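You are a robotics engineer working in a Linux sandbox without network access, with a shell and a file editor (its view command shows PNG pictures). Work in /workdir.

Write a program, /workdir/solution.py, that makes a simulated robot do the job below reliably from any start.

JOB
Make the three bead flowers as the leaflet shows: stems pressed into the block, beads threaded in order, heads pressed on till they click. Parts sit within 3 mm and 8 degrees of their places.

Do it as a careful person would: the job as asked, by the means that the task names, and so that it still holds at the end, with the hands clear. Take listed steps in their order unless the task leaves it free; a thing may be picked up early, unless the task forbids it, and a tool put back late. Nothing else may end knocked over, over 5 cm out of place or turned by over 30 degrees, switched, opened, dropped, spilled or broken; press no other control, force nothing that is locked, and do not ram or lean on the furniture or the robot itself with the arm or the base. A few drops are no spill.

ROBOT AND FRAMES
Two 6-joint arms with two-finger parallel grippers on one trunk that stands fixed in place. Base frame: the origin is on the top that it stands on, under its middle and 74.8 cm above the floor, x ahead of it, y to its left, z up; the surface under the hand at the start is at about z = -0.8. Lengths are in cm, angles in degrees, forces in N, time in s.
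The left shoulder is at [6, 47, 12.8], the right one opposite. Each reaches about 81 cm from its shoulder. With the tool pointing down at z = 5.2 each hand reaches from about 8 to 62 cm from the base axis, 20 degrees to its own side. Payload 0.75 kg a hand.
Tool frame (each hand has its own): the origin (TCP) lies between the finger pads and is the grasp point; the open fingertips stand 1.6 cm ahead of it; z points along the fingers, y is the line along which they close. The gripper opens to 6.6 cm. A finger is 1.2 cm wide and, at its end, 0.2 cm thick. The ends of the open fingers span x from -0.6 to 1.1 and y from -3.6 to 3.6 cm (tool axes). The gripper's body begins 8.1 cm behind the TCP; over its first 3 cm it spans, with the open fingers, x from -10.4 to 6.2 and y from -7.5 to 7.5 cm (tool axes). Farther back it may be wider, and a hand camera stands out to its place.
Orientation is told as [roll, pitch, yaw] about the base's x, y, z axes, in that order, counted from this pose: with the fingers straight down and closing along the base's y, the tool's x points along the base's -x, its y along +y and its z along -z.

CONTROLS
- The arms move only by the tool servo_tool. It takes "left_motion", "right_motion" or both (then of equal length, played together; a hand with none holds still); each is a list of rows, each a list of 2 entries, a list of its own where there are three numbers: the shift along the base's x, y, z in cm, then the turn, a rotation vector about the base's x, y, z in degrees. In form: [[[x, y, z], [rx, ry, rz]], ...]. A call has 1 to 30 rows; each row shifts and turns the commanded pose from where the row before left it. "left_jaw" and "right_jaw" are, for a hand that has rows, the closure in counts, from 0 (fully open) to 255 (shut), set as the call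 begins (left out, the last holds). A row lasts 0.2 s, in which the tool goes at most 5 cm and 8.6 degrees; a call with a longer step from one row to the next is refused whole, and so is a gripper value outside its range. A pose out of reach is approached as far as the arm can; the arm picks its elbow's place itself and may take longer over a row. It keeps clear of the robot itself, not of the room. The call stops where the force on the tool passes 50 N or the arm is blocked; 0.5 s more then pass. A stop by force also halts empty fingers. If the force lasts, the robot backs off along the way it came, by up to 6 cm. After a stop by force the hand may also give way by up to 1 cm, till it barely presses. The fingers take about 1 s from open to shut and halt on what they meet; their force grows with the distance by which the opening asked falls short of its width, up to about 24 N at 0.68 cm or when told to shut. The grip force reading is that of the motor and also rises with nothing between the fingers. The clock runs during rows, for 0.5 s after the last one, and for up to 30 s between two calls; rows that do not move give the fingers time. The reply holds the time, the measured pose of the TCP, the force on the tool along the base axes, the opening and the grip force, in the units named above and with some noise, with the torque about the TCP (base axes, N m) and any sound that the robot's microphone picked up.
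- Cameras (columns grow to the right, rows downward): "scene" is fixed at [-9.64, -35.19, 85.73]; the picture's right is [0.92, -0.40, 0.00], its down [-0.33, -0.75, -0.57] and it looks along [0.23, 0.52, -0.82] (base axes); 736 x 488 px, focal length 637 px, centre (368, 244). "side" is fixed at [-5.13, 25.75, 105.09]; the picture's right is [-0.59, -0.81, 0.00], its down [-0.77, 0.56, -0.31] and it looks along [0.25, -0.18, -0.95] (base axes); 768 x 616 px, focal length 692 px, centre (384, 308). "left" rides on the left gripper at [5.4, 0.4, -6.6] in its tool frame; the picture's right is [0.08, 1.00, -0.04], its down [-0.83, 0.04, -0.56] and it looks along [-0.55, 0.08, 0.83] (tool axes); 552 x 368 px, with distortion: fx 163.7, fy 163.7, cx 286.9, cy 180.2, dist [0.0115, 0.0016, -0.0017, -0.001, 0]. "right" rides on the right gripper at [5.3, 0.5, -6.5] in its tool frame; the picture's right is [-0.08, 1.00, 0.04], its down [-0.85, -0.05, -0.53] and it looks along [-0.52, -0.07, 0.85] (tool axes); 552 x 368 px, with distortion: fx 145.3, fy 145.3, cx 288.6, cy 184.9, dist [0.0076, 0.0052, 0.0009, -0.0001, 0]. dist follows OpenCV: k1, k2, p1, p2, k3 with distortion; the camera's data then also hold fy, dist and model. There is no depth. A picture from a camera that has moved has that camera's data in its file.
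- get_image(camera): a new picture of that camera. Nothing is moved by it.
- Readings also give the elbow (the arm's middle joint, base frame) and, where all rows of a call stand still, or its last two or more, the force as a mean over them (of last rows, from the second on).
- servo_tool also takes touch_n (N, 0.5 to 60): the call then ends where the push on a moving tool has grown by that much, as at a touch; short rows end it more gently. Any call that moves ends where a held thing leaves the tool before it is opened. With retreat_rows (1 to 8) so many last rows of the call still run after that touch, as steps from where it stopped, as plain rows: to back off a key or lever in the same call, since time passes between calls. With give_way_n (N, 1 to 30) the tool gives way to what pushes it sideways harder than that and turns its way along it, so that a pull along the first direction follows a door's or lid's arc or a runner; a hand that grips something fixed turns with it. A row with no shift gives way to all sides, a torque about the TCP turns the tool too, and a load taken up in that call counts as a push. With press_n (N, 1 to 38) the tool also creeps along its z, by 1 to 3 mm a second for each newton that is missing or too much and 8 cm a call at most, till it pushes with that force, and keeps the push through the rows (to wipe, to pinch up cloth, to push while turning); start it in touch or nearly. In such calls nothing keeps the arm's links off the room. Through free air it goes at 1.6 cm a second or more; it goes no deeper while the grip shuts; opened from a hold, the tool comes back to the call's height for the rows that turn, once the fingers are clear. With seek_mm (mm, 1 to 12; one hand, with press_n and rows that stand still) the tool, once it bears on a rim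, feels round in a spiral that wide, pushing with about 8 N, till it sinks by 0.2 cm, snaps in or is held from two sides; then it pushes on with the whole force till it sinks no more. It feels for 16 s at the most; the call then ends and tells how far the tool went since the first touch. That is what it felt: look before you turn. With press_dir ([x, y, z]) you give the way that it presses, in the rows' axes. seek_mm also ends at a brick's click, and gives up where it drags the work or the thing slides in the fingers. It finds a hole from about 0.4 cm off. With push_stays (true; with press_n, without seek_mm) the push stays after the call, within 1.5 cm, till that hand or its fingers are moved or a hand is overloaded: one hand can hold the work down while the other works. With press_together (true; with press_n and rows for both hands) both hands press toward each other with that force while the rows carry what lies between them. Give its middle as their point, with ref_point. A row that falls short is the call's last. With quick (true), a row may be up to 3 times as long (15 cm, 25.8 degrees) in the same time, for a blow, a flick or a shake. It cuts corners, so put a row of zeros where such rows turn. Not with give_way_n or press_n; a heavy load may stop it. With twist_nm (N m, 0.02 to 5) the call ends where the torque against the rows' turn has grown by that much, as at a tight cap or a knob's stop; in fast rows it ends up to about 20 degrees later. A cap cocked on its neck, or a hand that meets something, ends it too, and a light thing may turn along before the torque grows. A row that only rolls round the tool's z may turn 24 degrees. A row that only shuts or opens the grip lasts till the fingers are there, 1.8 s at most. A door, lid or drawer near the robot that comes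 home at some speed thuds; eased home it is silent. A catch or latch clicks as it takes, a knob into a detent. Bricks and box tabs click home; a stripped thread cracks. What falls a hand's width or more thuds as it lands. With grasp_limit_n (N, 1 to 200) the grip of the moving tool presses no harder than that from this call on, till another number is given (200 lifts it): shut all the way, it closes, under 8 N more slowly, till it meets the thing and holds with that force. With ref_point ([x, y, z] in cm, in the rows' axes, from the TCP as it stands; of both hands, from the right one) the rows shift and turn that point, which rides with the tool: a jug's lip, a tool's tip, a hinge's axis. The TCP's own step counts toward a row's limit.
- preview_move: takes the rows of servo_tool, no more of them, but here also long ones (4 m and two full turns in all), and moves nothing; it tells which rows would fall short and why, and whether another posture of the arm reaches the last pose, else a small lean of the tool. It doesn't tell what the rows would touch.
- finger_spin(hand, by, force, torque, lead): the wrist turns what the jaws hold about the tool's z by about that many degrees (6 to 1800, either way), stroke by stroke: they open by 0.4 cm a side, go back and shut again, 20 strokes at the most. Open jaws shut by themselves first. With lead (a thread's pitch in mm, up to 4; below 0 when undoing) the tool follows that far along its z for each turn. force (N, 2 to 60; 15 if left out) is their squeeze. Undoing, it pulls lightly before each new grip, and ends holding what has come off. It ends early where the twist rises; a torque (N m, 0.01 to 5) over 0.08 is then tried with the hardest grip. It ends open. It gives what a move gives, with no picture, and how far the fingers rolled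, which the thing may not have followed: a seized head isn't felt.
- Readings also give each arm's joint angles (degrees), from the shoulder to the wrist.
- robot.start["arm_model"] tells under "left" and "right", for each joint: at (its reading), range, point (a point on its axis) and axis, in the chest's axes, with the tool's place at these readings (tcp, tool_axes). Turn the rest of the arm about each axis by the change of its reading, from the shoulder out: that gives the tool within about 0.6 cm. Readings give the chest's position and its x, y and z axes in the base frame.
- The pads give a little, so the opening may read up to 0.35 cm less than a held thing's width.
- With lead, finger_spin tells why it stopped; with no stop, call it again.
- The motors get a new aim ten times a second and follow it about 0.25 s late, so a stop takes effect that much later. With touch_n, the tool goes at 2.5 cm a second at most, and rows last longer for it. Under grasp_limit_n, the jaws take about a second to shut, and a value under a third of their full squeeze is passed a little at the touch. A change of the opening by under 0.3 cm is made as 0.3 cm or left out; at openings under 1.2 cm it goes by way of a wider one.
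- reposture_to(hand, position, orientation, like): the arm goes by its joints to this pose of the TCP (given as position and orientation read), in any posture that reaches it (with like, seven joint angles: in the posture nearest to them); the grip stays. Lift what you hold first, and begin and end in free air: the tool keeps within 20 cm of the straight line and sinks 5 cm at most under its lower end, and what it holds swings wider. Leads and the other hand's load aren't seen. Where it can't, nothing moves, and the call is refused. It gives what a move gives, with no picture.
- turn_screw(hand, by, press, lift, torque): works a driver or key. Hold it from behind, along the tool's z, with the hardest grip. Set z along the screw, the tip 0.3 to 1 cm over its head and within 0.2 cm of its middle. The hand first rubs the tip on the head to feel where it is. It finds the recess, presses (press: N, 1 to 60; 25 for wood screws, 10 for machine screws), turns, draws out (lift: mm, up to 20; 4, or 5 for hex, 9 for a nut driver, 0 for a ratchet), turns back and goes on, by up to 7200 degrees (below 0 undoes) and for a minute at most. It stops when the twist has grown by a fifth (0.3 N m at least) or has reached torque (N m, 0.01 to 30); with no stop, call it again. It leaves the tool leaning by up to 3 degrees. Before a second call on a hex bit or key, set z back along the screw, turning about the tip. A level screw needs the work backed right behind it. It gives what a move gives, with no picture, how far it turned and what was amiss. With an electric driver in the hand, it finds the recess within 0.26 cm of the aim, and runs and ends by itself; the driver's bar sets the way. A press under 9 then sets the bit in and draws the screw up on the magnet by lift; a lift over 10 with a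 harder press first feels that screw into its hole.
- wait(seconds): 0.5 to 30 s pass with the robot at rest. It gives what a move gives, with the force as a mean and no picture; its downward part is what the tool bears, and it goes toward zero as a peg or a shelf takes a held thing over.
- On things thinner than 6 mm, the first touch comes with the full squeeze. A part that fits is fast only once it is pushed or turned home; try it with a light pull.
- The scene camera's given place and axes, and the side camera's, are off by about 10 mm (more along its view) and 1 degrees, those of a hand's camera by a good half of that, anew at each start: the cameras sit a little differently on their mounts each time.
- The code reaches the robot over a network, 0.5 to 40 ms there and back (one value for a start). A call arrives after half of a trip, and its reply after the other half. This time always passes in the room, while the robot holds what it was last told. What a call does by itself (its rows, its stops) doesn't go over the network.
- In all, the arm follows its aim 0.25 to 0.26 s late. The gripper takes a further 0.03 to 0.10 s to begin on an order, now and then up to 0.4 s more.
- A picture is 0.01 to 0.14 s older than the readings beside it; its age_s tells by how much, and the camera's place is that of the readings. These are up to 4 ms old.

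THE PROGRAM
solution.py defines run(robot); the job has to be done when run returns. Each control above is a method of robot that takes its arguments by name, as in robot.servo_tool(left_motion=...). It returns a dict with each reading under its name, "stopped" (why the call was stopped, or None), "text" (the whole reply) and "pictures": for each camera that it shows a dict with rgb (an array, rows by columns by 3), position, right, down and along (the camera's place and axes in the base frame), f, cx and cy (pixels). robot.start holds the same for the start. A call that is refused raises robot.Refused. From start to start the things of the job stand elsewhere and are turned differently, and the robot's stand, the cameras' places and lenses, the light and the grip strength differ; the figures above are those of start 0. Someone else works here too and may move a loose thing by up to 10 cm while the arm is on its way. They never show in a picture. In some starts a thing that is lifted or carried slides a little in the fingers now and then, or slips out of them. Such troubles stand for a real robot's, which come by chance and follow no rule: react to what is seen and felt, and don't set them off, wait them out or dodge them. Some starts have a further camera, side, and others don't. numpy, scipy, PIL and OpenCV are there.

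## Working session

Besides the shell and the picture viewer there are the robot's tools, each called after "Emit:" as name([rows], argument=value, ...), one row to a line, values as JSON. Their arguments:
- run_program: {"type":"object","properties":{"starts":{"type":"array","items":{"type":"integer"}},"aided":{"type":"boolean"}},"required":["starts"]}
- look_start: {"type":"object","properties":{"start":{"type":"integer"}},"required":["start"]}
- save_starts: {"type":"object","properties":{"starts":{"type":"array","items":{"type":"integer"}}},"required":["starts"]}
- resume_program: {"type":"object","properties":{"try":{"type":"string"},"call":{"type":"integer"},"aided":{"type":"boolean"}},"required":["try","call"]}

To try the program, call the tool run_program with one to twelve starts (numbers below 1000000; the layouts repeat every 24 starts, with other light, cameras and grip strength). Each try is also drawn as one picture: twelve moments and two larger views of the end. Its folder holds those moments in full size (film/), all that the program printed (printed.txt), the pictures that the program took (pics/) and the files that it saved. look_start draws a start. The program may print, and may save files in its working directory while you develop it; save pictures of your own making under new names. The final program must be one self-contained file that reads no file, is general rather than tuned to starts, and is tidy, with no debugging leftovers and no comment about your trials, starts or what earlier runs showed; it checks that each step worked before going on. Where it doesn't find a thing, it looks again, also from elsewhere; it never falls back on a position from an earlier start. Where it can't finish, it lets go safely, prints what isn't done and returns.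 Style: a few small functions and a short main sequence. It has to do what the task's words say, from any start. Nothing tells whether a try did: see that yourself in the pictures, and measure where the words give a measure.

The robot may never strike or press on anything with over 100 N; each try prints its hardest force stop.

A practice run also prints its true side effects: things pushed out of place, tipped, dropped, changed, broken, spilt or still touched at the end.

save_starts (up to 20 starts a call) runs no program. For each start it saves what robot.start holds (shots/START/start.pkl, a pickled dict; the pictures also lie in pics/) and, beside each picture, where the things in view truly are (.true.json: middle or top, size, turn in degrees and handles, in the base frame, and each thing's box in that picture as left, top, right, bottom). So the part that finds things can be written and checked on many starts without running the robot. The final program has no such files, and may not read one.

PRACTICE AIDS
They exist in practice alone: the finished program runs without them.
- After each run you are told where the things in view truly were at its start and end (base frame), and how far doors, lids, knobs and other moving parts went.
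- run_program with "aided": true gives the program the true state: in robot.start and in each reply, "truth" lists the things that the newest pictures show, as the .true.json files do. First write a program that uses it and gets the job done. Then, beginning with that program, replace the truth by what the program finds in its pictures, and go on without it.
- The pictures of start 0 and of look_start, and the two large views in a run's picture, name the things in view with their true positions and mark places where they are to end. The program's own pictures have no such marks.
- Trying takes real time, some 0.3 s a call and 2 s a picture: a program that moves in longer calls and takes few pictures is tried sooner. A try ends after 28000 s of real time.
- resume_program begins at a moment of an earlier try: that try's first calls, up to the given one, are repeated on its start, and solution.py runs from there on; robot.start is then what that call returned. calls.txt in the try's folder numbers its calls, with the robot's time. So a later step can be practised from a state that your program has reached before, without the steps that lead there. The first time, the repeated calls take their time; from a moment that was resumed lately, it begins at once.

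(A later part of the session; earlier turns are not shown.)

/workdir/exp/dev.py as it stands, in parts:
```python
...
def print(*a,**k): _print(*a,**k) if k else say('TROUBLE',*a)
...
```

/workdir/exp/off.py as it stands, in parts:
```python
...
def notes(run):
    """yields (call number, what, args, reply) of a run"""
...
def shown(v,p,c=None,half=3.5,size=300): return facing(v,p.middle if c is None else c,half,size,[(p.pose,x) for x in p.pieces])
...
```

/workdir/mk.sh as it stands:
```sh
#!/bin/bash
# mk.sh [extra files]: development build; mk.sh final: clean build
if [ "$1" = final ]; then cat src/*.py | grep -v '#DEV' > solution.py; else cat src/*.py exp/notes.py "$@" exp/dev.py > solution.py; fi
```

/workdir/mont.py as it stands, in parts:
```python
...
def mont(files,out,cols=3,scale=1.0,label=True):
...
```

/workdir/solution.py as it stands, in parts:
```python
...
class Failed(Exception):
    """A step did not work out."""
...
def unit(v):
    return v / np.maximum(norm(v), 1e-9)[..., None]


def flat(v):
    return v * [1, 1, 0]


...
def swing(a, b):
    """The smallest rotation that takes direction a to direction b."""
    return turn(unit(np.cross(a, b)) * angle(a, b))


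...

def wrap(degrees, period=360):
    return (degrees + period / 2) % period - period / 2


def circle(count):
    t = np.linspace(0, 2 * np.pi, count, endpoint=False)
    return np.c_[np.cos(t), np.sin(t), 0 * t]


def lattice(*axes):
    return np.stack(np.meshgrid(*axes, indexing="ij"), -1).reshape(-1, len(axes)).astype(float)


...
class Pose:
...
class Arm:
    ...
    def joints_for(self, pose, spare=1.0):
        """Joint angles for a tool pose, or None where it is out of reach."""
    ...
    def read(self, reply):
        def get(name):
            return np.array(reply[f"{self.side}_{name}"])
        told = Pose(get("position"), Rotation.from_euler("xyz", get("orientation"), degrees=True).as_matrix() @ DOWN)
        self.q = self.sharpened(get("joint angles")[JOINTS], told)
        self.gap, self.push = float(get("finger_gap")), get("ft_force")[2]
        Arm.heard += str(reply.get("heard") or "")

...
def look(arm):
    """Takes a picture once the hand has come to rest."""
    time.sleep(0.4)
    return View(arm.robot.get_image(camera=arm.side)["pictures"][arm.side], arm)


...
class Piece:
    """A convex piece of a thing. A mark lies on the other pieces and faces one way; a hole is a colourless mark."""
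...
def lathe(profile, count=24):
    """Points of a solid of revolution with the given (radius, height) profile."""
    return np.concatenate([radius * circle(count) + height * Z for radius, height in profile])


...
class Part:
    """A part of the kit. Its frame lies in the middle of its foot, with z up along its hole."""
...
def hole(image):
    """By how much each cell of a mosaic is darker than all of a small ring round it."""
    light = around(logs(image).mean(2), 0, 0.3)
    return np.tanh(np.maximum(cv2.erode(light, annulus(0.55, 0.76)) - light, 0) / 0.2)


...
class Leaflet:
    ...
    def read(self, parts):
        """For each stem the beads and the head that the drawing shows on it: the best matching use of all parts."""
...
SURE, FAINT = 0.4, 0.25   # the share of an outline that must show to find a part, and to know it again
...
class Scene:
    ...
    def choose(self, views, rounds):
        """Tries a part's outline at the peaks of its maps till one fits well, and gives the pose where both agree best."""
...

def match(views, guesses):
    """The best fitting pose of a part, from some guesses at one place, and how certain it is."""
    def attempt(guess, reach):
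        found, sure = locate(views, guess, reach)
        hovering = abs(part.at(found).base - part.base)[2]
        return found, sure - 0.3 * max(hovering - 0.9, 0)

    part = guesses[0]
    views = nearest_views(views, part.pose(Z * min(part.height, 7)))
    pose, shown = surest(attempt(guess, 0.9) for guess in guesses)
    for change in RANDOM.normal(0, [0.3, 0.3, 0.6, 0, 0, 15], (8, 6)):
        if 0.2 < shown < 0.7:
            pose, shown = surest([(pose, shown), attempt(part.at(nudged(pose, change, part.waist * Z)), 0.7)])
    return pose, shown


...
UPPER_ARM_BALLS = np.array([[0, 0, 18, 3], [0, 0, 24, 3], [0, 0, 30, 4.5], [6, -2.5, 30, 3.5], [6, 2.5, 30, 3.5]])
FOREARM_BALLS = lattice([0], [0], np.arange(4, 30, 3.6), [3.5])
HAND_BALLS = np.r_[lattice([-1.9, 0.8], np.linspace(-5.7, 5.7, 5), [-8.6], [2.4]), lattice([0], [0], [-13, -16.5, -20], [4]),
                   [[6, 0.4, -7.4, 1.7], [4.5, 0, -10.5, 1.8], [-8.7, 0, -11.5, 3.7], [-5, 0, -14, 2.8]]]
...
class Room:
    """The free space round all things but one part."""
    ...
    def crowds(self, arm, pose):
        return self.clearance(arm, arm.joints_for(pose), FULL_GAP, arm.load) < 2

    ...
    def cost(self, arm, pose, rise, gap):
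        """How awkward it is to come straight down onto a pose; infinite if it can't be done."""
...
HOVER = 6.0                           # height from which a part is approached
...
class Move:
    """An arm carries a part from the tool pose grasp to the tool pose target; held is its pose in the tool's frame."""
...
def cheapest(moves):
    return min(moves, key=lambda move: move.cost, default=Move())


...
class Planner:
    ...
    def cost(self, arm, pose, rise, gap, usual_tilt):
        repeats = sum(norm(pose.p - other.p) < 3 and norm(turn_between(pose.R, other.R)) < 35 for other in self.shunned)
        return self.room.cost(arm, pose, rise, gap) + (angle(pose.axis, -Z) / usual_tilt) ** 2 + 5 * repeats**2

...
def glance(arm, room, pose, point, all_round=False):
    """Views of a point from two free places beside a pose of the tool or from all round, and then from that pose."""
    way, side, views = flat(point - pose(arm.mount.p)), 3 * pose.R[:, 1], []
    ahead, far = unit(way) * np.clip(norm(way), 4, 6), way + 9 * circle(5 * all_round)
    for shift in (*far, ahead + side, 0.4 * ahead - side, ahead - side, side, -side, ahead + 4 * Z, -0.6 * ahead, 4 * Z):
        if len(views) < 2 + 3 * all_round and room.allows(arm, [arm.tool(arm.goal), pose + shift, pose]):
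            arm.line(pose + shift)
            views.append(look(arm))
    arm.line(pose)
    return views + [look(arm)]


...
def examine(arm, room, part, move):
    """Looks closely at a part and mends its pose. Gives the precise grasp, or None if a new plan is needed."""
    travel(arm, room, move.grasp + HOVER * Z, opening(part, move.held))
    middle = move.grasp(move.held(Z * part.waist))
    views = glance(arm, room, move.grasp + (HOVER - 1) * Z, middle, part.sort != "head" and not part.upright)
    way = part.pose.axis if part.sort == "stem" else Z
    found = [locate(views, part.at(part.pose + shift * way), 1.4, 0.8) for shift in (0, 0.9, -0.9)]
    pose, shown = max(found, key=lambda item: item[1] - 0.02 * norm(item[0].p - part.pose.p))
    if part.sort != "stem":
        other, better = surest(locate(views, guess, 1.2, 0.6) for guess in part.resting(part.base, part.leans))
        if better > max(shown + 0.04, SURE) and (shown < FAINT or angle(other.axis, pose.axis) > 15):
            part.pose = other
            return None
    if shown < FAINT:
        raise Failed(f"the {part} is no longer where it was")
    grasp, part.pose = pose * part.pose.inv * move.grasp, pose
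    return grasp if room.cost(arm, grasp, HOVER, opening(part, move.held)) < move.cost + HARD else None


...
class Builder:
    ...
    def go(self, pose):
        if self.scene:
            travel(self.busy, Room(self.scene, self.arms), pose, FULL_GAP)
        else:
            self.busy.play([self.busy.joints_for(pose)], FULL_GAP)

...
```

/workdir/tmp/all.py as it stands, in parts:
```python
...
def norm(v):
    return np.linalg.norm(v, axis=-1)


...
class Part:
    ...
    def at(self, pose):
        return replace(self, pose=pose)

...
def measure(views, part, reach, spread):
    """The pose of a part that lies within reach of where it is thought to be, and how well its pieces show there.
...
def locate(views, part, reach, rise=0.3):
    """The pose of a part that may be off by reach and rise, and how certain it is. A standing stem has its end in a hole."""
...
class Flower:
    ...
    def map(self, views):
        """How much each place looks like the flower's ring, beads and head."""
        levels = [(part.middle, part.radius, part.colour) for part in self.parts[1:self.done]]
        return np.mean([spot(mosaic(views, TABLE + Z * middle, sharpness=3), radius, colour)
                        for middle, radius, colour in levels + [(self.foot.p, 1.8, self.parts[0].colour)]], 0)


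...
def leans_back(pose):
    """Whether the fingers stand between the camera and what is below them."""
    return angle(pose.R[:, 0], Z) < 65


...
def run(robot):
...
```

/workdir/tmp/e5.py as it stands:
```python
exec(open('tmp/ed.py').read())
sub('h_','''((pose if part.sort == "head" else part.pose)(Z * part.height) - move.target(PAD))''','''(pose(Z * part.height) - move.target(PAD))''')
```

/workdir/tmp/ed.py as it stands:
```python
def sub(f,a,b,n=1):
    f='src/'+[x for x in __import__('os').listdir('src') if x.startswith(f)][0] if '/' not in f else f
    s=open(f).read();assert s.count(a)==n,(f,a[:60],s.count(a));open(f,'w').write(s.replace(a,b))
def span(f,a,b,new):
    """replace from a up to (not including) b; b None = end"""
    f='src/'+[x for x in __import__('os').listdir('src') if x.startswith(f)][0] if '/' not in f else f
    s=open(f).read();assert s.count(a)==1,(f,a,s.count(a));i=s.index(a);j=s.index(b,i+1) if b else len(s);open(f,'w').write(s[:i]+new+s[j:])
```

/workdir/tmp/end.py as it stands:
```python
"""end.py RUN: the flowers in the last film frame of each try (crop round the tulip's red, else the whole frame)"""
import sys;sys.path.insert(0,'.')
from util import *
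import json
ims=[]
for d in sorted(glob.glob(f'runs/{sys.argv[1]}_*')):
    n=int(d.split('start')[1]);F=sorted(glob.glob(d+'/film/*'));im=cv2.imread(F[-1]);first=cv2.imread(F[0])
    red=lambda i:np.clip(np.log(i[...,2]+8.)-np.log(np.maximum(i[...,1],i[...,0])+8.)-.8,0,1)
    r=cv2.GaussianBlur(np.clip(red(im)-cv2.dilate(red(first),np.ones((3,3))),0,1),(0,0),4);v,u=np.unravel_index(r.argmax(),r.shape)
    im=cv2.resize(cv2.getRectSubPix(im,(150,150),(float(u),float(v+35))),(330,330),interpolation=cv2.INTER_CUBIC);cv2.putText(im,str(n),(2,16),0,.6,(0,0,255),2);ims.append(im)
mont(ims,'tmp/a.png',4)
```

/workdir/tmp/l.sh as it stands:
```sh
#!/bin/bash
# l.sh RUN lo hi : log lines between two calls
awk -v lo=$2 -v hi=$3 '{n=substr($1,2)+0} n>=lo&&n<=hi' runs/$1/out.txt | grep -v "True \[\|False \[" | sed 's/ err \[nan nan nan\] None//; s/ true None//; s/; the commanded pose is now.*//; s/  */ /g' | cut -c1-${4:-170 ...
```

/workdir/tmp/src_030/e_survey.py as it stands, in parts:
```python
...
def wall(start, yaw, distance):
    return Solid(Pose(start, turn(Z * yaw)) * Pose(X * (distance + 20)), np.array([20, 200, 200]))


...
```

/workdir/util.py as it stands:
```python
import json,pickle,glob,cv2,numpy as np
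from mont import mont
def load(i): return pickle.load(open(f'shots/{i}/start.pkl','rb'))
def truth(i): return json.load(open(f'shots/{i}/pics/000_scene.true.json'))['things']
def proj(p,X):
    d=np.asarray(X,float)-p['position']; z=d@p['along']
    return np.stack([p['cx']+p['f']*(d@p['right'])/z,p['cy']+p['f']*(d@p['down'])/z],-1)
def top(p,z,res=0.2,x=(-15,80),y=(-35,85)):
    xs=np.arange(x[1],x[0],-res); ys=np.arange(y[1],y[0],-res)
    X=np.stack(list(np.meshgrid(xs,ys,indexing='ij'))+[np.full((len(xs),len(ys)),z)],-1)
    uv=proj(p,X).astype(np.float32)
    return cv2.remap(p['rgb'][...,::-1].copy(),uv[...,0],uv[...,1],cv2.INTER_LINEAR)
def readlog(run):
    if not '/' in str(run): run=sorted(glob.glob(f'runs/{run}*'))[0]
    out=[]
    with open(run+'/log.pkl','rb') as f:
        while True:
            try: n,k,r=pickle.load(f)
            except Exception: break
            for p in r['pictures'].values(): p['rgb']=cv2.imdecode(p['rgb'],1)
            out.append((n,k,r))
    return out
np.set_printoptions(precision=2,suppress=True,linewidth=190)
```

View /workdir/tmp/a.png

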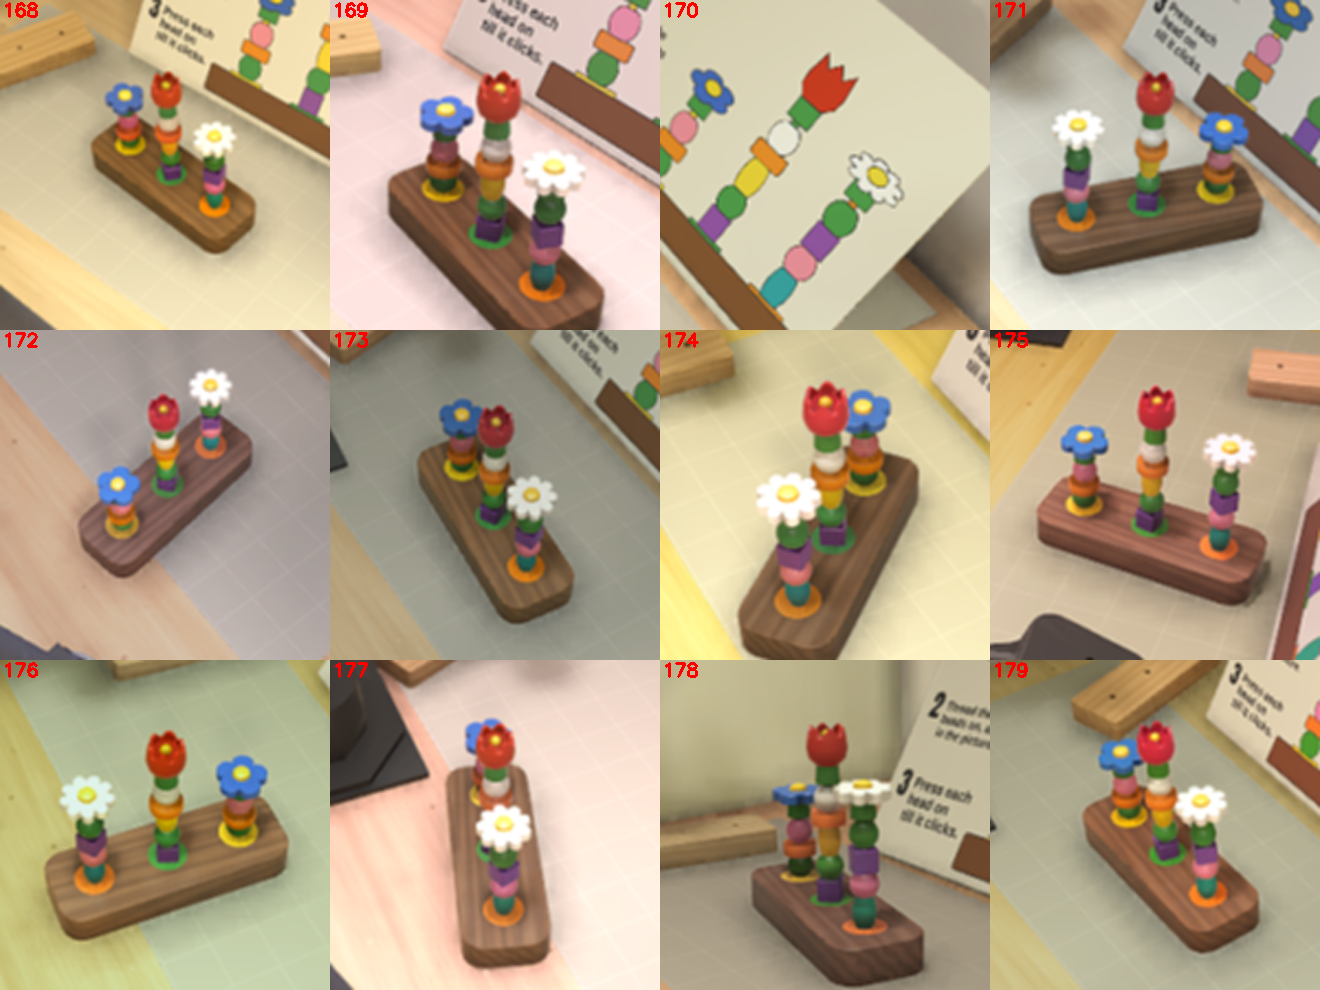

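```bash
cd /workdir && cat > tmp/lint.py <<'EOF'
import ast,re,collections
src=open('solution.py').read();tree=ast.parse(src)
words=collections.Counter(re.findall(r'[A-Za-z_]\w*',re.sub(r'""".*?"""|#[^\n]*','',src,flags=re.S)))
for n in ast.walk(tree):
    if isinstance(n,(ast.FunctionDef,ast.ClassDef)) and words[n.name]<2 and not n.name.startswith('__'): print('unused def',n.name)
    if isinstance(n,(ast.Import,ast.ImportFrom)):
        for a in n.names:
            if words[a.asname or a.name]<2: print('unused import',a.name)
    if isinstance(n,ast.Attribute) and isinstance(n.ctx,ast.Store) and words[n.attr]<2: print('unused attr',n.attr)
    if isinstance(n,ast.FunctionDef):
        st={x.id for x in ast.walk(n) if isinstance(x,ast.Name) and isinstance(x.ctx,ast.Store)}|{a.arg for a in n.args.args}
        ld={x.id for x in ast.walk(n) if isinstance(x,ast.Name) and isinstance(x.ctx,ast.Load)}
        for v in st-ld-{'_','self'}: print('unused local',n.name,v)
        if n.end_lineno-n.lineno>24: print('long function',n.name,n.end_lineno-n.lineno)
for n in tree.body:
    if isinstance(n,ast.Assign):
        for x in ast.walk(n):
            if isinstance(x,ast.Name) and isinstance(x.ctx,ast.Store) and words[x.id]<2: print('unused const',x.id)
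for i,l in enumerate(src.split('\n')):
    if len(l)>120: print(i+1,len(l),l)
EOF
./mk.sh final; python tmp/lint.py
```

```text
unused def wrap
long function fit 30
unused def run
644 121         return self.at(Pose(place - flat(rotation[:, 2]) * self.waist - Z * np.min(self.points @ rotation[2]), rotation))
679 124     return Piece(lathe([(radius - 0.1, low), (radius, low + 0.4), (radius, high - 0.1), (radius - 0.05, high)], 16), colour)
738 125     """The pose of a part that may be off by reach and rise, and how certain it is. A standing stem has its end in a hole."""
832 121     """The leaflet seen flat, measured by the brown block drawn on it. It and the sheet beside it stand before a wall."""
842 125         labels, count = ndimage.label(ndimage.binary_opening(brown & (abs(self.page[..., 1] - 3.5) < 2.5), np.ones((24, 6))))
937 126         return Part("flower", stem.colour, pieces, self.mouth, pose=Pose(self.foot.p, swing(self.foot.axis, Z) @ self.foot.R))
947 121     """The pose of the block's top, with x from the first ring to the last, and by how much it is larger than thought."""
990 124         """The parts that are still to be mounted, in the order of the leaflet's steps and from low flowers to high ones."""
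991 125         parts = [part for flower in sorted(self.flowers, key=lambda flower: flower.parts[0].height) for part in flower.to_do]
1030 123         for part in sorted(self.loose, key=lambda part: (-part.height if part.sort != "bead" else part.colour == "white")):
1032 121                 part.pose = self.choose(views, (self.stem_guesses if part.sort == "stem" else self.guesses)(part, views))
1067 123         """Tries a part's outline at the peaks of its maps till one fits well, and gives the pose where both agree best."""
1200 125 HAND_BALLS = np.r_[lattice([-1.9, 0.8], np.linspace(-5.7, 5.7, 5), [-8.6], [2.4]), lattice([0], [0], [-13, -16.5, -20], [4]),
1224 121     groups = [(upper, UPPER_ARM_BALLS), (fore, FOREARM_BALLS), (tool, np.r_[HAND_BALLS, finger, finger * [1, -1, 1, 1]])]
1228 121     return np.concatenate([frame(group[:, :3]) for frame, group in groups]), np.concatenate([g[:, 3] for _, g in groups])
1373 132                 moves.append(cheapest(Move(self.cost(arm, pose, HOVER, gap, 18), arm, pose.inv * end.pose, pose) for pose in poses))
1423 125         """The better of the best move so far and one that leaves the part lying so, with the cost of going on from there."""
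1436 123         """Mounts the part if that is due and easy; else stands it on a better spot, or first lays it another way round."""
1499 121     for shift in (*far, ahead + side, 0.4 * ahead - side, ahead - side, side, -side, ahead + 4 * Z, -0.6 * ahead, 4 * Z):
1728 123                 if arm.joints_for(pose) is not None and not (self.scene and Room(self.scene, self.arms).crowds(arm, pose)):
```

```bash
cd /workdir && for s in 168 175 177 178 179; do echo == $s; grep -B4 -A14 "no good hold" runs/041_start$s/out.txt | grep -v "block 0" | grep "MOVE\|see\|grip\|TROUBLE\|SCENE" | head -8| cut -c1-170; done
```

```text
== 168
[305 317s] MOVE pink bead left mount 2.50 [44.93 11.    1.21] 10 -> [34.81 19.03  8.92] 10
[312 323s]    see 3 moved [-0.03  0.04  0.05] lean 0.06 cert 0.50 err [nan nan nan] None
[318 330s]    grip miss [-0.05  0.11 -0.07] gap 0.00 2.42 push 1.00 err [nan nan nan] None
[318 330s] TROUBLE Trouble with the pink bead: the fingers have no good hold of the pink bead
[370 391s] SCENE scale 1.01 table -0.96 missing [] lying ['red head'] [3, 1, 1]
[370 391s] MOVE pink bead left mount 3.50 [41.48 17.28  1.25] 10 -> [34.75 18.99  8.88] 10
[378 406s]    see 3 moved [0.01 0.01 0.09] lean 0.09 cert 0.75 err [nan nan nan] None
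[384 413s]    grip miss [ 0.06 -0.18 -0.11] gap 2.16 2.42 push 2.20 err [nan nan nan] None
== 175
[336 356s] MOVE pink bead right mount 3.14 [ 34.94 -11.92   1.48] 10 -> [27.1   6.06  8.42] 10
[344 367s]    see 3 moved [-0.03  0.13  0.18] lean 0.03 cert 0.33 err [nan nan nan] None
[350 374s]    grip miss [ 0.02 -0.01 -0.06] gap 0.00 2.26 push 1.00 err [nan nan nan] None
[350 374s] TROUBLE Trouble with the pink bead: the fingers have no good hold of the pink bead
[403 441s] SCENE scale 0.94 table -0.78 missing [] lying ['red head'] [3, 1, 1]
[403 441s] MOVE pink bead right mount 4.14 [ 34.84 -18.83   1.44] 10 -> [27.09  5.96  8.35] 10
[410 451s]    see 3 moved [ 0.08  0.06 -0.04] lean 0.06 cert 0.74 err [nan nan nan] None
[416 458s]    grip miss [ 0.06  0.03 -0.06] gap 2.15 2.26 push 1.70 err [nan nan nan] None
== 177
[303 311s] MOVE pink bead left mount 1.66 [48.76 53.98  1.54] 0 -> [20.84 28.44  9.94] 0
[310 319s]    see 3 moved [-0.14 -0.13  0.02] lean 0.12 cert 0.35 err [nan nan nan] None
[316 326s]    grip miss [-0.    0.07 -0.  ] gap 0.00 2.60 push 3.20 err [nan nan nan] None
[316 326s] TROUBLE Trouble with the pink bead: the fingers have no good hold of the pink bead
[366 388s] SCENE scale 1.08 table -0.70 missing [] lying ['red head'] [3, 1, 1]
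[366 388s] MOVE pink bead left mount 2.74 [53.42 61.26  1.56] -10 -> [21.22 28.72  9.83] -10
[374 400s]    see 3 moved [-0.12 -0.02  0.14] lean 0.12 cert 0.73 err [nan nan nan] None
[380 407s]    grip miss [ 0.01  0.08 -0.04] gap 2.41 2.60 push 2.10 err [nan nan nan] None
== 178
[635 617s] MOVE yellow bead left mount 2.61 [ 8.29 -7.99  1.7 ] 0 -> [32.59 18.67 13.31] 0
[642 624s]    see 3 moved [ 0.01 -0.06  0.16] lean 0.04 cert 0.58 err [nan nan nan] None
[648 631s]    grip miss [-0.05 -0.04 -0.34] gap 0.00 1.90 push 0.90 err [nan nan nan] None
[648 631s] TROUBLE Trouble with the yellow bead: the fingers have no good hold of the yellow bead
[698 693s] SCENE scale 0.97 table -0.65 missing [] lying ['red head'] [4, 3, 5]
[698 693s] MOVE yellow bead left mount 4.63 [ 12.9  -15.14   1.74] 20 -> [32.29 18.92 13.36] 20
[706 709s]    see 3 moved [ 0.01 -0.08  0.15] lean 0.05 cert 0.83 err [nan nan nan] None
[712 716s]    grip miss [-0.01  0.1   0.09] gap 1.67 1.90 push 2.50 err [nan nan nan] None
== 179
[521 512s] MOVE purple bead left mount 3.22 [37.61 18.65  1.24] -10 -> [29.51 20.18  9.07] -10
[529 518s]    see 3 moved [-0.11  0.    0.05] lean 0.05 cert 0.33 err [nan nan nan] None
[535 524s]    grip miss [-0.14 -0.02 -0.14] gap 0.00 2.01 push 1.60 err [nan nan nan] None
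[535 524s] TROUBLE Trouble with the purple bead: the fingers have no good hold of the purple bead
[585 584s] SCENE scale 1.03 table -0.77 missing [] lying ['red head'] [4, 1, 5]
[585 584s] MOVE purple bead left mount 2.26 [41.58 10.37  1.38] 0 -> [29.53 20.51  9.18] 0
[593 598s]    see 3 moved [-0.02  0.   -0.11] lean 0.10 cert 0.70 err [nan nan nan] None
[599 605s]    grip miss [ 0.02  0.02 -0.07] gap 1.88 2.01 push 2.90 err [nan nan nan] None
```

```bash
cd /workdir && cat tmp/h.py; cat tmp/h2.py; ls runs | sed 's/_.*//' | uniq -c | tail -14; df -h . | tail -1
```

```text
"""close-up regression"""
exec(open('exp/off.py').read())
from multiprocessing import Pool
import collections
note=lambda *a:None
def one(run):
    out=[];rng=np.random.default_rng(0);arm=None
    for n,w,get,L in notes(run):
        tag=run[-2:]+':%d'%n
        if w=='scene' and n>400 and run[-2:] in('84','85','87') and run[5:8]=='029': break
        if w=='see':
            p,V,pose,c=get();q,c=locate(V,p,1.4,1.2);out.append(('see',c,tag,str(p)))
            q2,c2=locate(V,p.at(q+rng.choice([-.6,.6],3)*[1,1,1.5]),1.4,1.2);out.append(('-conv',-norm(q2(Z*p.waist)-q(Z*p.waist)),tag,str(p)))
        if w=='sits':
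            p,V,pose,c=get();out.append(('sits%d'%len(V),locate(V,replace(p,pieces=[x for x in p.pieces if x.colour]),.6,.4)[1],tag,str(p)))
        if w=='hold': arm=get()[0];nh=n
        if w=='column':
            f,p,V,pose,c=get()
            if arm and nh==n:
                for v in V: v.hide(v.tool(arm.load.pose(arm.load.points)))
                p=f.parts[f.done];p=replace(p,pose=pose*Pose(Z*f.seat(f.done)),pieces=[x for x in p.pieces if x.colour])
                out.append(('-not3',-locate(V,p,.6,.4)[1],tag,str(p)));out.append(('-not1',-max(locate([v],p,.6,.4)[1] for v in V[1:]),tag,str(p)))
    return out
R=collections.defaultdict(list)
with Pool(2) as P:
    for o in P.map(one,sorted(sum([glob.glob('runs/'+a+'*') for a in sys.argv[1:]],[])),1):
        for k,*x in o: R[k].append(x)
for k,v in R.items():
    v.sort();print(k,len(v),'med %.2f'%v[len(v)//2][0],' '.join('%.2f(%s %s)'%(a,t,s[:3]+s.split()[1][0]) for a,t,s in v[:8]))
"""false attitude alarms"""
exec(open('exp/off.py').read())
o=[]
for run in sorted(sum([glob.glob('runs/'+a+'*') for a in sys.argv[1:]],[])):
    for n,w,get,L in notes(run):
        if w=='see':
            part,views,_,_=get()
            if part.sort=='stem': continue
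            pose,s=surest(locate(views, part.at(part.pose + shift * Z), 1.4, 0.8) for shift in (0, 0.9, -0.9))
            b=max([(c,round(angle(q.axis,Z))) for q,c in (locate(views, g, 1.2, 0.6) for g in part.resting(part.base, part.leans)) if angle(q.axis,pose.axis)>15],default=(0,0))
            o.append((round(b[0]-s,2),round(s,2),b[1],str(part),run[-3:],n))
print(len(o));print(*[' '.join(map(str,r)) for r in sorted(o)[::-1][:12]],sep=' | ');print(*[' '.join(map(str,r)) for r in sorted(o,key=lambda r:r[1])[:10]],sep=' | ')
      6 029
      9 030
     12 031
      6 032
      6 033
     12 034
     12 035
      8 036
      6 037
     12 038
      1 039
      1 040
     12 041
      1 042
/dev/vda        252G   20G   63G  24% /
```

```bash
cd /workdir && export OMP_NUM_THREADS=1 OPENBLAS_NUM_THREADS=1 && cat > tmp/h3.py <<'EOF'
"""last view alone: is the part still there?"""
exec(open('exp/off.py').read())
from multiprocessing import Pool
def one(run):
    o=[];last=None
    for n,w,get,L in notes(run):
        if w=='see':
            part,views,pose,c=get()
            q,s=locate(views[-1:],part.at(pose),0.4,0.1)
            last=[round(s,2),round(float(c),2),round(norm(q(Z*part.waist)-pose(Z*part.waist)),2),str(part),part.upright,run[-3:],n,leans_back(views[-1].tool),None];o.append(last)
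        if w=='grip' and last: last[-1]=get()[1].gap;last=None
    return o
with Pool(2) as P: o=sum(P.map(one,sorted(sum([glob.glob('runs/'+a+'*') for a in sys.argv[1:]],[])),1),[])
print(len(o))
print('EMPTY');[print(*r) for r in sorted(o,key=lambda r:r[0]) if r[-1] is not None and r[-1]<0.2]
print('GOOD');[print(*r) for r in sorted([r for r in o if r[-1] and r[-1]>=0.2],key=lambda r:r[0])[:22]]
print('SHIFT');[print(*r) for r in sorted([r for r in o if r[-1] and r[-1]>=0.2],key=lambda r:-r[2])[:5]]
EOF
python tmp/h3.py 033 034 035 037 038 041
```

```text
1146
EMPTY
0.07 0.31 0.0 green bead True 136 231 False 0.0
0.07 0.57 0.0 teal bead True 137 359 False 0.0
0.07 0.33 0.01 purple bead True 179 529 False 0.0
0.09 0.63 0.0 green bead True 132 515 False 0.0
0.09 0.5 0.0 pink bead True 168 312 False 0.0
0.09 0.33 0.0 pink bead True 175 344 False 0.0
0.1 0.35 0.01 pink bead True 177 310 False 0.0
0.11 0.58 0.02 yellow bead True 178 642 False 0.0
0.93 0.97 0.03 yellow stem False 143 931 False 0.0
GOOD
0.32 0.3 0.03 red head True 171 1033 False 3.45
0.36 0.64 0.1 red head True 145 932 False 3.25
0.38 0.74 0.07 red head True 128 1013 False 3.53
0.38 0.75 0.03 red head True 131 936 False 3.35
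0.38 0.39 0.09 red head True 165 868 False 3.27
0.39 0.74 0.04 red head True 144 952 False 3.29
0.4 0.76 0.05 red head True 125 1374 False 3.29
0.4 0.37 0.04 red head True 161 918 False 3.33
0.41 0.36 0.06 red head True 140 957 False 3.36
0.43 0.44 0.01 white bead True 169 758 False 2.24
0.45 0.59 0.05 white head False 125 1138 True 4.51
0.45 0.33 0.05 red head True 174 1054 False 3.43
0.47 0.39 0.01 red head True 127 942 False 3.02
0.48 0.71 0.02 purple bead True 176 469 False 1.97
0.49 0.63 0.03 teal bead True 123 518 False 1.94
0.51 0.61 0.02 purple bead True 121 676 False 1.81
0.51 0.64 0.02 purple bead False 123 851 True 1.98
0.51 0.53 0.03 white bead True 171 849 False 2.32
0.53 0.66 0.08 orange bead True 133 297 False 2.64
0.53 0.5 0.04 red head True 152 705 False 3.5
0.53 0.5 0.01 red head True 168 1018 False 3.22
0.53 0.46 0.03 red head True 169 899 False 3.15
SHIFT
0.79 0.48 0.32 blue head True 167 847 False 3.99
0.79 0.83 0.24 orange stem False 150 345 False 0.5
0.59 0.67 0.18 red head False 145 908 False 3.25
0.84 0.81 0.17 orange stem False 153 208 False 0.51
0.63 0.8 0.14 red head False 121 1093 False 3.23
```

```bash
cd /workdir && export OMP_NUM_THREADS=1 OPENBLAS_NUM_THREADS=1 && cat tmp/v.py; cat exp/off.py
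```

```text
"""v.py RUN n:what[:half] ... : overlay crops of notes"""
exec(open('exp/off.py').read())
ims=[];want=[a.split(':') for a in sys.argv[2:]]
for n,w,get,L in notes(sys.argv[1]):
    for x in want:
        if int(x[0])==n and x[1]==w:
            a=get();h=float(x[2]) if len(x)>2 else 3.5;c=None
            if w in('see','sits'): p,V=a[0].at(a[2]),a[1]
            if w=='hold': p,V=a[0].load.at(a[2]),a[1];[setattr(v,'pose',a[0].pose*a[0].mount) for v in V]
            if w=='column': p,V=a[1].at(a[3]),a[2];c=p.pose(Z*p.waist/2)
            if w in('over','blocked'):
                f,arm,V=a[0],a[1],a[-1];p=arm.load.at(arm.pose*arm.load.pose);col=f.column().at(f.foot)
                ims.append(facing(V[0],p.pose.p,h,240,[(col.pose,q) for q in col.pieces[-1:]]+[(p.pose,q) for q in p.pieces]));continue
            ims+=[shown(v,p,c,h,240) for v in (V[-1:] if len(x)>3 else V)]
mont(ims,'tmp/a.png',6)
import sys,time,re;sys.path.insert(0,'.')
from util import *
import os
def say(*a): print(*[('%.2f'%x if isinstance(x,float) else x) for x in a])
open('tmp/all.py','w').write(''.join(open(f).read() for f in sorted(glob.glob('src/*.py'))))
exec(compile(open('tmp/all.py').read(),'tmp/all.py','exec'))
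def tourviews(run,n=21):
    L=readlog(run);n=21 if int(re.findall(r'\d{3}_',run)[0][:3])<33 else 24
    class Rb: start=L[0][2]
    A={s:Arm(Rb,s) for s in('left','right')};V=[]
    for name,k,r in L[1:]:
        if name=='get_image':
            V.append(View(r['pictures'][k['camera']],A[k['camera']]))
            if len(V)==n: break
        else:
            for a in A.values(): a.read(r)
    return list(A.values()),V,truth(int(run.split('start')[1])%24)
def caltour(run,n=21):
    f='tmp/cal_%s.pkl'%run.split('/')[-1]
    A,V,T=tourviews(run,n)
    if not os.path.exists(f):
        M=Matches(V);calibrate(A,M);pickle.dump(([(a.offsets,a.mount.p,a.mount.R,a.balance) for a in A],M.points()),open(f,'wb'))
    c,P=pickle.load(open(f,'rb'))
    for a,(o,p,R,b) in zip(A,c): a.offsets,a.mount,a.balance=o,Pose(p,R),b
    for v in V: v.follow_arm()
    return A,V,T,P
def facing(v,c,half=3.5,size=350,items=(),grid=False,up=Z):
    """virtual crop looking straight at c"""
    c=np.array(c,float);d=unit(c-v.pose.p);r=unit(np.cross(d,up+.01*X));u=np.cross(r,d);t=np.linspace(-half,half,size)
    im=cv2.remap(v.rgb[...,::-1].copy(),v.project(c+t[None,:,None]*r-t[:,None,None]*u).astype(np.float32),None,cv2.INTER_CUBIC);k=(size-1)/2/half
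    if grid:
        for a,b in lattice(*[np.arange(-int(half),half)]*2): cv2.circle(im,(int((a+half)*k+.5),int((b+half)*k+.5)),2 if a==b==0 else 1,(255,0,0),-1)
    for i,pts,px,_ in trace(v,items):
        pose=items[i][0]
        for p,ok in zip(pose(pts)-v.pose.p,v.shows(px)):
            p=p*norm(c-v.pose.p)/(p@d);cv2.circle(im,(int((p@r+half)*k*8),int((half-p@u)*k*8)),7,(0,0,255) if ok else (255,0,0),-1,16,3)
    return im
def plot(S,V,h=1.5):
    im=mosaic(V,TABLE+Z*(S.table+h)).astype(np.uint8);im=np.ascontiguousarray(im[...,::-1])
    def poly(pts,c): cv2.polylines(im,[cv2.convexHull(np.round((pts-TABLE[0,0])[:,1::-1]/CELL).astype(np.int32))],True,c)
    for s in S.stands+S.leaflet.sheets+S.walls: poly(s.points,(0,0,255))
    for s in S.clutter: poly(s.pose.p[None]+.1*circle(4),(0,0,0))
    for p in S.parts:
        if p.pose is not None: poly(p.middle+1.4*(p.pose(p.points)-p.middle),(255,0,0))
    return im[::-1,::-1]
NAMES=[None,'green bead','orange bead','pink bead','purple bead','green bead','yellow bead','orange bead','white bead','teal bead','pink bead','purple bead','green bead','yellow stem','blue head','green stem']
def check(S,T):
    E=[min([p.pose(Z*p.height/2)-t['centre'] for p in S.parts if str(p)==n and p.pose is not None] or [np.ones(3)*99],key=norm) for n,t in list(zip(NAMES,T))[1:]];m=np.median(E,0)
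    return 'shift',m,'table %.2f scale %.3f'%(S.table-T[0]['foot_top_z'][0],S.scale*22/T[0]['size'][0]),[(n,e-m) for n,e in zip(NAMES[1:],E) if norm(e-m)>.55],'missing',[str(p) for p in S.parts if p.pose is None]
import zlib
def notes(run):
    """yields (call number, what, args, reply) of a run"""
    if '/' not in run: run=sorted(glob.glob(f'runs/{run}*'))[0]
    L=[]
    with open(run+'/log.pkl','rb') as f:
        while True:
            try: L.append(pickle.load(f))
            except Exception: break
    A={}
    def back(o):
        if isinstance(o,tuple) and len(o)==2 and o[0]=='View':
            n,k,r=L[o[1]];a=A[k['camera']];a.read(next(x[2] for x in L[o[1]::-1] if 'left_position' in x[2]))
            p=r['pictures'][k['camera']];v=View(dict(p,rgb=cv2.imdecode(p['rgb'],1)),a);v.n=o[1];return v
        if isinstance(o,tuple) and len(o)==2 and isinstance(o[1],dict):
            x=object.__new__(globals()[o[0]]);vars(x).update(back(o[1]));return modern(x)
        if isinstance(o,dict): return {k:back(v) for k,v in o.items()}
        if isinstance(o,list): return [back(v) for v in o]
        return o
    with open(run+'/notes.pkl','rb') as f:
        while True:
            try: n,what,z=pickle.load(f)
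            except Exception: break
            get=lambda z=z:back(pickle.loads(zlib.decompress(z)))
            if what=='scene': A.update({a.side:a for a in get()[0].arms})
            yield n,what,get,L
def shown(v,p,c=None,half=3.5,size=300): return facing(v,p.middle if c is None else c,half,size,[(p.pose,x) for x in p.pieces])
def tours(run,only=None):
    """yields (n, builder after the survey, views) of the later tours"""
    last=None
    for n,w,get,L in notes(run):
        if w=='scene' and last and (only is None or n in only):
            B=get()[0];A={a.side:a for a in B.arms};V=[]
            for i in range(last+1,n+1):
                nm,k,r=L[i]
                if nm=='get_image':
                    p=r['pictures'][k['camera']];V.append(View(dict(p,rgb=cv2.imdecode(p['rgb'],1)),A[k['camera']]))
                elif 'left_position' in r: [a.read(r) for a in A.values()]
            yield n,B,V
        last=n or 1
def between(run,lo,hi):
    """the builder as last noted before call lo, and the views of calls lo..hi"""
    for n,w,get,L in notes(run):
        if n>lo: break
        if w in('scene','move'): g=get
    B=g()[0];A={a.side:a for a in B.arms};V=[]
    for nm,k,r in L[lo:hi+1]:
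        if nm=='get_image':
            if k['camera'] in A: p=r['pictures'][k['camera']];V.append(View(dict(p,rgb=cv2.imdecode(p['rgb'],1)),A[k['camera']]))
        elif 'left_position' in r: [a.read(r) for a in A.values()]
    return B,V,L
def fresh(p):
    """a noted part with today's model"""
    k=next(x for x in KIT if str(x)==str(p));k=k.scaled(p.waist/k.waist).at(p.pose);vars(p).update(vars(k));return p
def modern(x):
    if isinstance(x,Part) and x.sort!='flower': fresh(x)
    if isinstance(x,Scene) and isinstance(x.rack,list): x.rack=x.rack[0]
    if isinstance(x,Scene): x.first_views=None
    return x
KIT=kit()
def firsts(run,S):
    if '/' not in run: run=sorted(glob.glob(f'runs/{run}*'))[0]
    V=caltour(run)[1];S.homes=[p.middle for p in next(g for n,w,g,L in notes(run) if w=='scene')()[0].scene.parts if p.pose]
    for view in V:
        for sheet in S.leaflet.sheets: view.hide(sheet.pose(lattice(np.linspace(-1, 1, 9), np.linspace(-0.7, 1, 9), [1]) * sheet.half))
    return V
```

```bash
cd /workdir && export OMP_NUM_THREADS=1 OPENBLAS_NUM_THREADS=1 && cat > tmp/h4.py <<'EOF'
exec(open('exp/off.py').read())
ims=[]
for run,k in (('041_start171',1033),('041_start174',1054),('038_start161',918),('035_start140',957)):
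    for n,w,get,L in notes(run):
        if w=='see' and n==k:
            part,V,pose,c=get();p=part.at(pose)
            q,counts=measure(V,p,.4,[.1,.1,.1,.5,.5]);print(run,counts.round(0).tolist(),pose.p-part.pose.p,[round(float(locate(V,part.at(part.pose+s*Z),1.4,.8)[1]),2) for s in (0,.9,-.9)],round(float(locate(V,part,.5,.3)[1]),2))
            ims+=[shown(v,p,None,3.5,220) for v in V]
mont(ims,'tmp/a.png',6)
EOF
python tmp/h4.py
```

```text
041_start171 [[0.0, 168.0, 0.0], [38.0, 277.0, 0.0]] [ 0.08 -0.27 -0.12] [0.28, 0.3, 0.29] 0.28
041_start174 [[6.0, 157.0, 0.0], [38.0, 289.0, 0.0]] [-0.03  0.13 -0.09] [0.33, 0.33, 0.32] 0.33
038_start161 [[3.0, 163.0, 0.0], [33.0, 248.0, 0.0]] [-0.04  0.15 -0.26] [0.35, 0.35, 0.37] 0.35
035_start140 [[0.0, 192.0, 0.0], [24.0, 262.0, 0.0]] [0.   0.19 0.29] [0.31, 0.36, 0.31] 0.62
```

View /workdir/tmp/a.png

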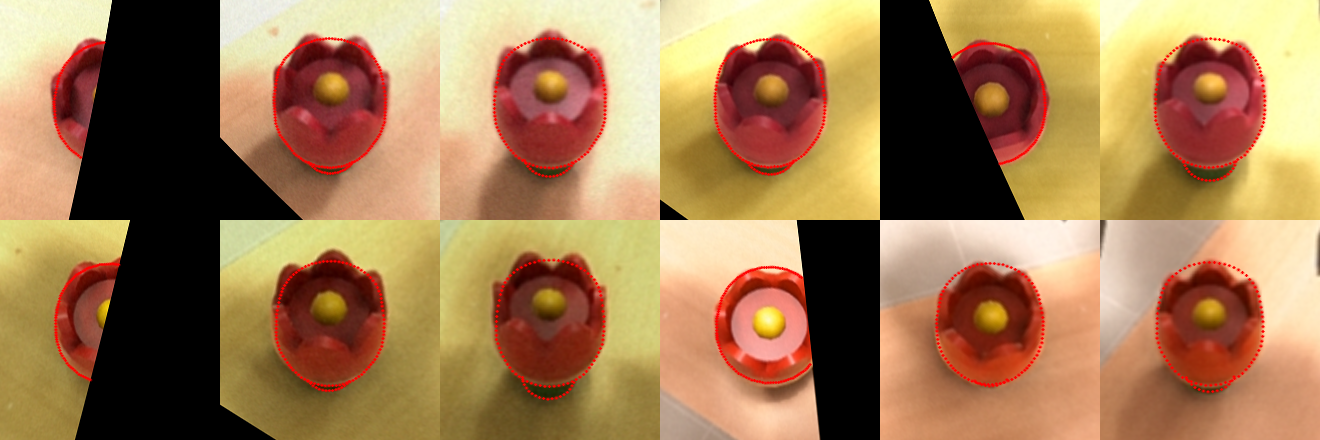

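```bash
cd /workdir && python - <<'EOF'
exec(open('tmp/ed.py').read())
sub('a_','''def wrap(degrees, period=360):
    return (degrees + period / 2) % period - period / 2


''','')
sub('h_','''    if shown < FAINT:
        raise Failed(f"the {part} is no longer where it was")''','''    if locate(views[-1:], part.at(pose), 0.4, 0.1)[1] < 0.8 * FAINT:
        raise Failed(f"the {part} is no longer where it was")''')
sub('d_','''        return self.at(Pose(place - flat(rotation[:, 2]) * self.waist - Z * np.min(self.points @ rotation[2]), rotation))''',
'''        foot = place - flat(rotation[:, 2]) * self.waist - Z * np.min(self.points @ rotation[2])
        return self.at(Pose(foot, rotation))''')
sub('d_','''    return Piece(lathe([(radius - 0.1, low), (radius, low + 0.4), (radius, high - 0.1), (radius - 0.05, high)], 16), colour)''',
'''    profile = [(radius - 0.1, low), (radius, low + 0.4), (radius, high - 0.1), (radius - 0.05, high)]
    return Piece(lathe(profile, 16), colour)''')
sub('d_','''    """The pose of a part that may be off by reach and rise, and how certain it is. A standing stem has its end in a hole."""
    lean = 0.5 if part.upright else 2
    if part.sort == "stem" and part.upright:''','''    """The pose of a part that may be off by reach and rise, and how certain it is."""
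    lean = 0.5 if part.upright else 2
    if part.sort == "stem" and part.upright:   # its lower end is hidden in a hole''')
sub('e_','''"""The leaflet seen flat, measured by the brown block drawn on it. It and the sheet beside it stand before a wall."""''','''"""The leaflet seen flat, measured by the brown block drawn on it. A second sheet may stand beside it."""''')
sub('e_','''        labels, count = ndimage.label(ndimage.binary_opening(brown & (abs(self.page[..., 1] - 3.5) < 2.5), np.ones((24, 6))))''',
'''        low = abs(self.page[..., 1] - 3.5) < 2.5
        labels, count = ndimage.label(ndimage.binary_opening(brown & low, np.ones((24, 6))))''')
sub('f_','''        return Part("flower", stem.colour, pieces, self.mouth, pose=Pose(self.foot.p, swing(self.foot.axis, Z) @ self.foot.R))''',
'''        upright = Pose(self.foot.p, swing(self.foot.axis, Z) @ self.foot.R)
        return Part("flower", stem.colour, pieces, self.mouth, pose=upright)''')
sub('f_','''"""The pose of the block's top, with x from the first ring to the last, and by how much it is larger than thought."""''','''"""The pose of the block's top, with x from the first ring to the last, and its size relative to the flowers'."""''')
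sub('f_','''        """The parts that are still to be mounted, in the order of the leaflet's steps and from low flowers to high ones."""
        parts = [part for flower in sorted(self.flowers, key=lambda flower: flower.parts[0].height) for part in flower.to_do]
''','''        """The parts that are still to be mounted, in the order of the leaflet's steps, low flowers first."""
        flowers = sorted(self.flowers, key=lambda flower: flower.parts[0].height)
        parts = [part for flower in flowers for part in flower.to_do]
''')
sub('f_','''        for part in sorted(self.loose, key=lambda part: (-part.height if part.sort != "bead" else part.colour == "white")):
            if part.pose is None and part is not held:
                part.pose = self.choose(views, (self.stem_guesses if part.sort == "stem" else self.guesses)(part, views))''',
'''        for part in sorted(self.loose, key=faintness):
            if part.pose is None and part is not held:
                guesses = self.stem_guesses if part.sort == "stem" else self.guesses
                part.pose = self.choose(views, guesses(part, views))''')
sub('f_','''def match(views, guesses):''','''def faintness(part):
    """Large parts are the easiest to tell, white beads the hardest."""
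    return -part.height if part.sort != "bead" else part.colour == "white"


def match(views, guesses):''')
sub('f_','''"""Tries a part's outline at the peaks of its maps till one fits well, and gives the pose where both agree best."""''','''"""Tries a part's outline at the peaks of its maps till one fits well; gives the pose where both agree best."""''')
sub('g_','''HAND_BALLS = np.r_[lattice([-1.9, 0.8], np.linspace(-5.7, 5.7, 5), [-8.6], [2.4]), lattice([0], [0], [-13, -16.5, -20], [4]),
''','''HAND_BALLS = np.r_[lattice([-1.9, 0.8], np.linspace(-5.7, 5.7, 5), [-8.6], [2.4]),
                   lattice([0], [0], [-13, -16.5, -20], [4]),
''')
sub('g_','''    groups = [(upper, UPPER_ARM_BALLS), (fore, FOREARM_BALLS), (tool, np.r_[HAND_BALLS, finger, finger * [1, -1, 1, 1]])]
''','''    hand = np.r_[HAND_BALLS, finger, finger * [1, -1, 1, 1]]
    groups = [(upper, UPPER_ARM_BALLS), (fore, FOREARM_BALLS), (tool, hand)]
''')
sub('g_','''    return np.concatenate([frame(group[:, :3]) for frame, group in groups]), np.concatenate([g[:, 3] for _, g in groups])''',
'''    placed = np.concatenate([np.c_[frame(group[:, :3]), group[:, 3]] for frame, group in groups])
    return placed[:, :3], placed[:, 3]''')
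sub('g_','''                moves.append(cheapest(Move(self.cost(arm, pose, HOVER, gap, 18), arm, pose.inv * end.pose, pose) for pose in poses))''',
'''                moves.append(cheapest(Move(self.cost(arm, pose, HOVER, gap, 18), arm, pose.inv * end.pose, pose)
                                      for pose in poses))''')
sub('g_','''"""The better of the best move so far and one that leaves the part lying so, with the cost of going on from there."""''','''"""The better of the best move so far and one that leaves the part lying so, counting the cost of going on."""''')
sub('g_','''"""Mounts the part if that is due and easy; else stands it on a better spot, or first lays it another way round."""''','''"""Mounts the part if that is due and easy; else stands it on a better spot or lays it another way round."""''')
sub('h_','''    ahead, far = unit(way) * np.clip(norm(way), 4, 6), way + 9 * circle(5 * all_round)
    for shift in (*far, ahead + side, 0.4 * ahead - side, ahead - side, side, -side, ahead + 4 * Z, -0.6 * ahead, 4 * Z):
''','''    ahead, far = unit(way) * np.clip(norm(way), 4, 6), way + 9 * circle(5 * all_round)
    near = [ahead + side, 0.4 * ahead - side, ahead - side, side, -side, ahead + 4 * Z, -0.6 * ahead, 4 * Z]
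    for shift in (*far, *near):
''')
sub('i_','''                if arm.joints_for(pose) is not None and not (self.scene and Room(self.scene, self.arms).crowds(arm, pose)):
                    self.go(pose)
                    views.append(look(arm))
''','''                if arm.joints_for(pose) is None or (self.scene and Room(self.scene, self.arms).crowds(arm, pose)):
                    continue
                self.go(pose)
                views.append(look(arm))
''')
EOF
./mk.sh final; python tmp/lint.py; ./mk.sh; python -c "import ast;ast.parse(open('solution.py').read())"; sh tmp/l.sh 041_start171 255 350 | grep -v "block 0\|bead \[\|head \[" | cut -c1-220 | head -30
```

```text
long function fit 30
unused def run
[259 275s] probe 0.05/-1 -0.26/0 -0.53/-0 -0.71/0 -1.05/0 -1.38/-1 -1.61/-0
[260 276s] in [0.06 0. 0.24] push 1.90 gap 2.46
[268 282s] sits 3 moved [0.01 0.08 0.02] lean 0.18 cert 0.80
[268 282s] MOVE orange bead left mount 9.43 [17.69 60.2 1.04] -10 -> [43.48 19.71 9.36] -10
[275 292s] see 3 moved [-0.07 -0.01 0.2 ] lean 0.03 cert 0.71
[275 292s] other 0.04 177.61 0.71
[280 296s] !! ["left hand out of reach, approached as far as the arm can: row 1 (row 1: the arm would meet the robot's body; short by 0.6 cm and 0.0 degrees)"]
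[280 296s] TROUBLE Trouble with the orange bead: the robot is in its own way
[332 358s] SCENE scale 1.07 table -0.90 missing [] lying ['red head'] [2, 1, 1]
[332 358s] MOVE orange bead left mount 14.47 [17.67 60.22 1.03] -10 -> [43.66 20.11 9.3 ] -10
[340 371s] see 3 moved [-0.04 -0.03 0.24] lean 0.02 cert 0.65
[344 375s] !! ["left hand out of reach, approached as far as the arm can: row 1 (row 1: the arm would meet the robot's body; short by 0.4 cm and 0.0 degrees)"]
[344 375s] TROUBLE Trouble with the orange bead: the robot is in its own way
```

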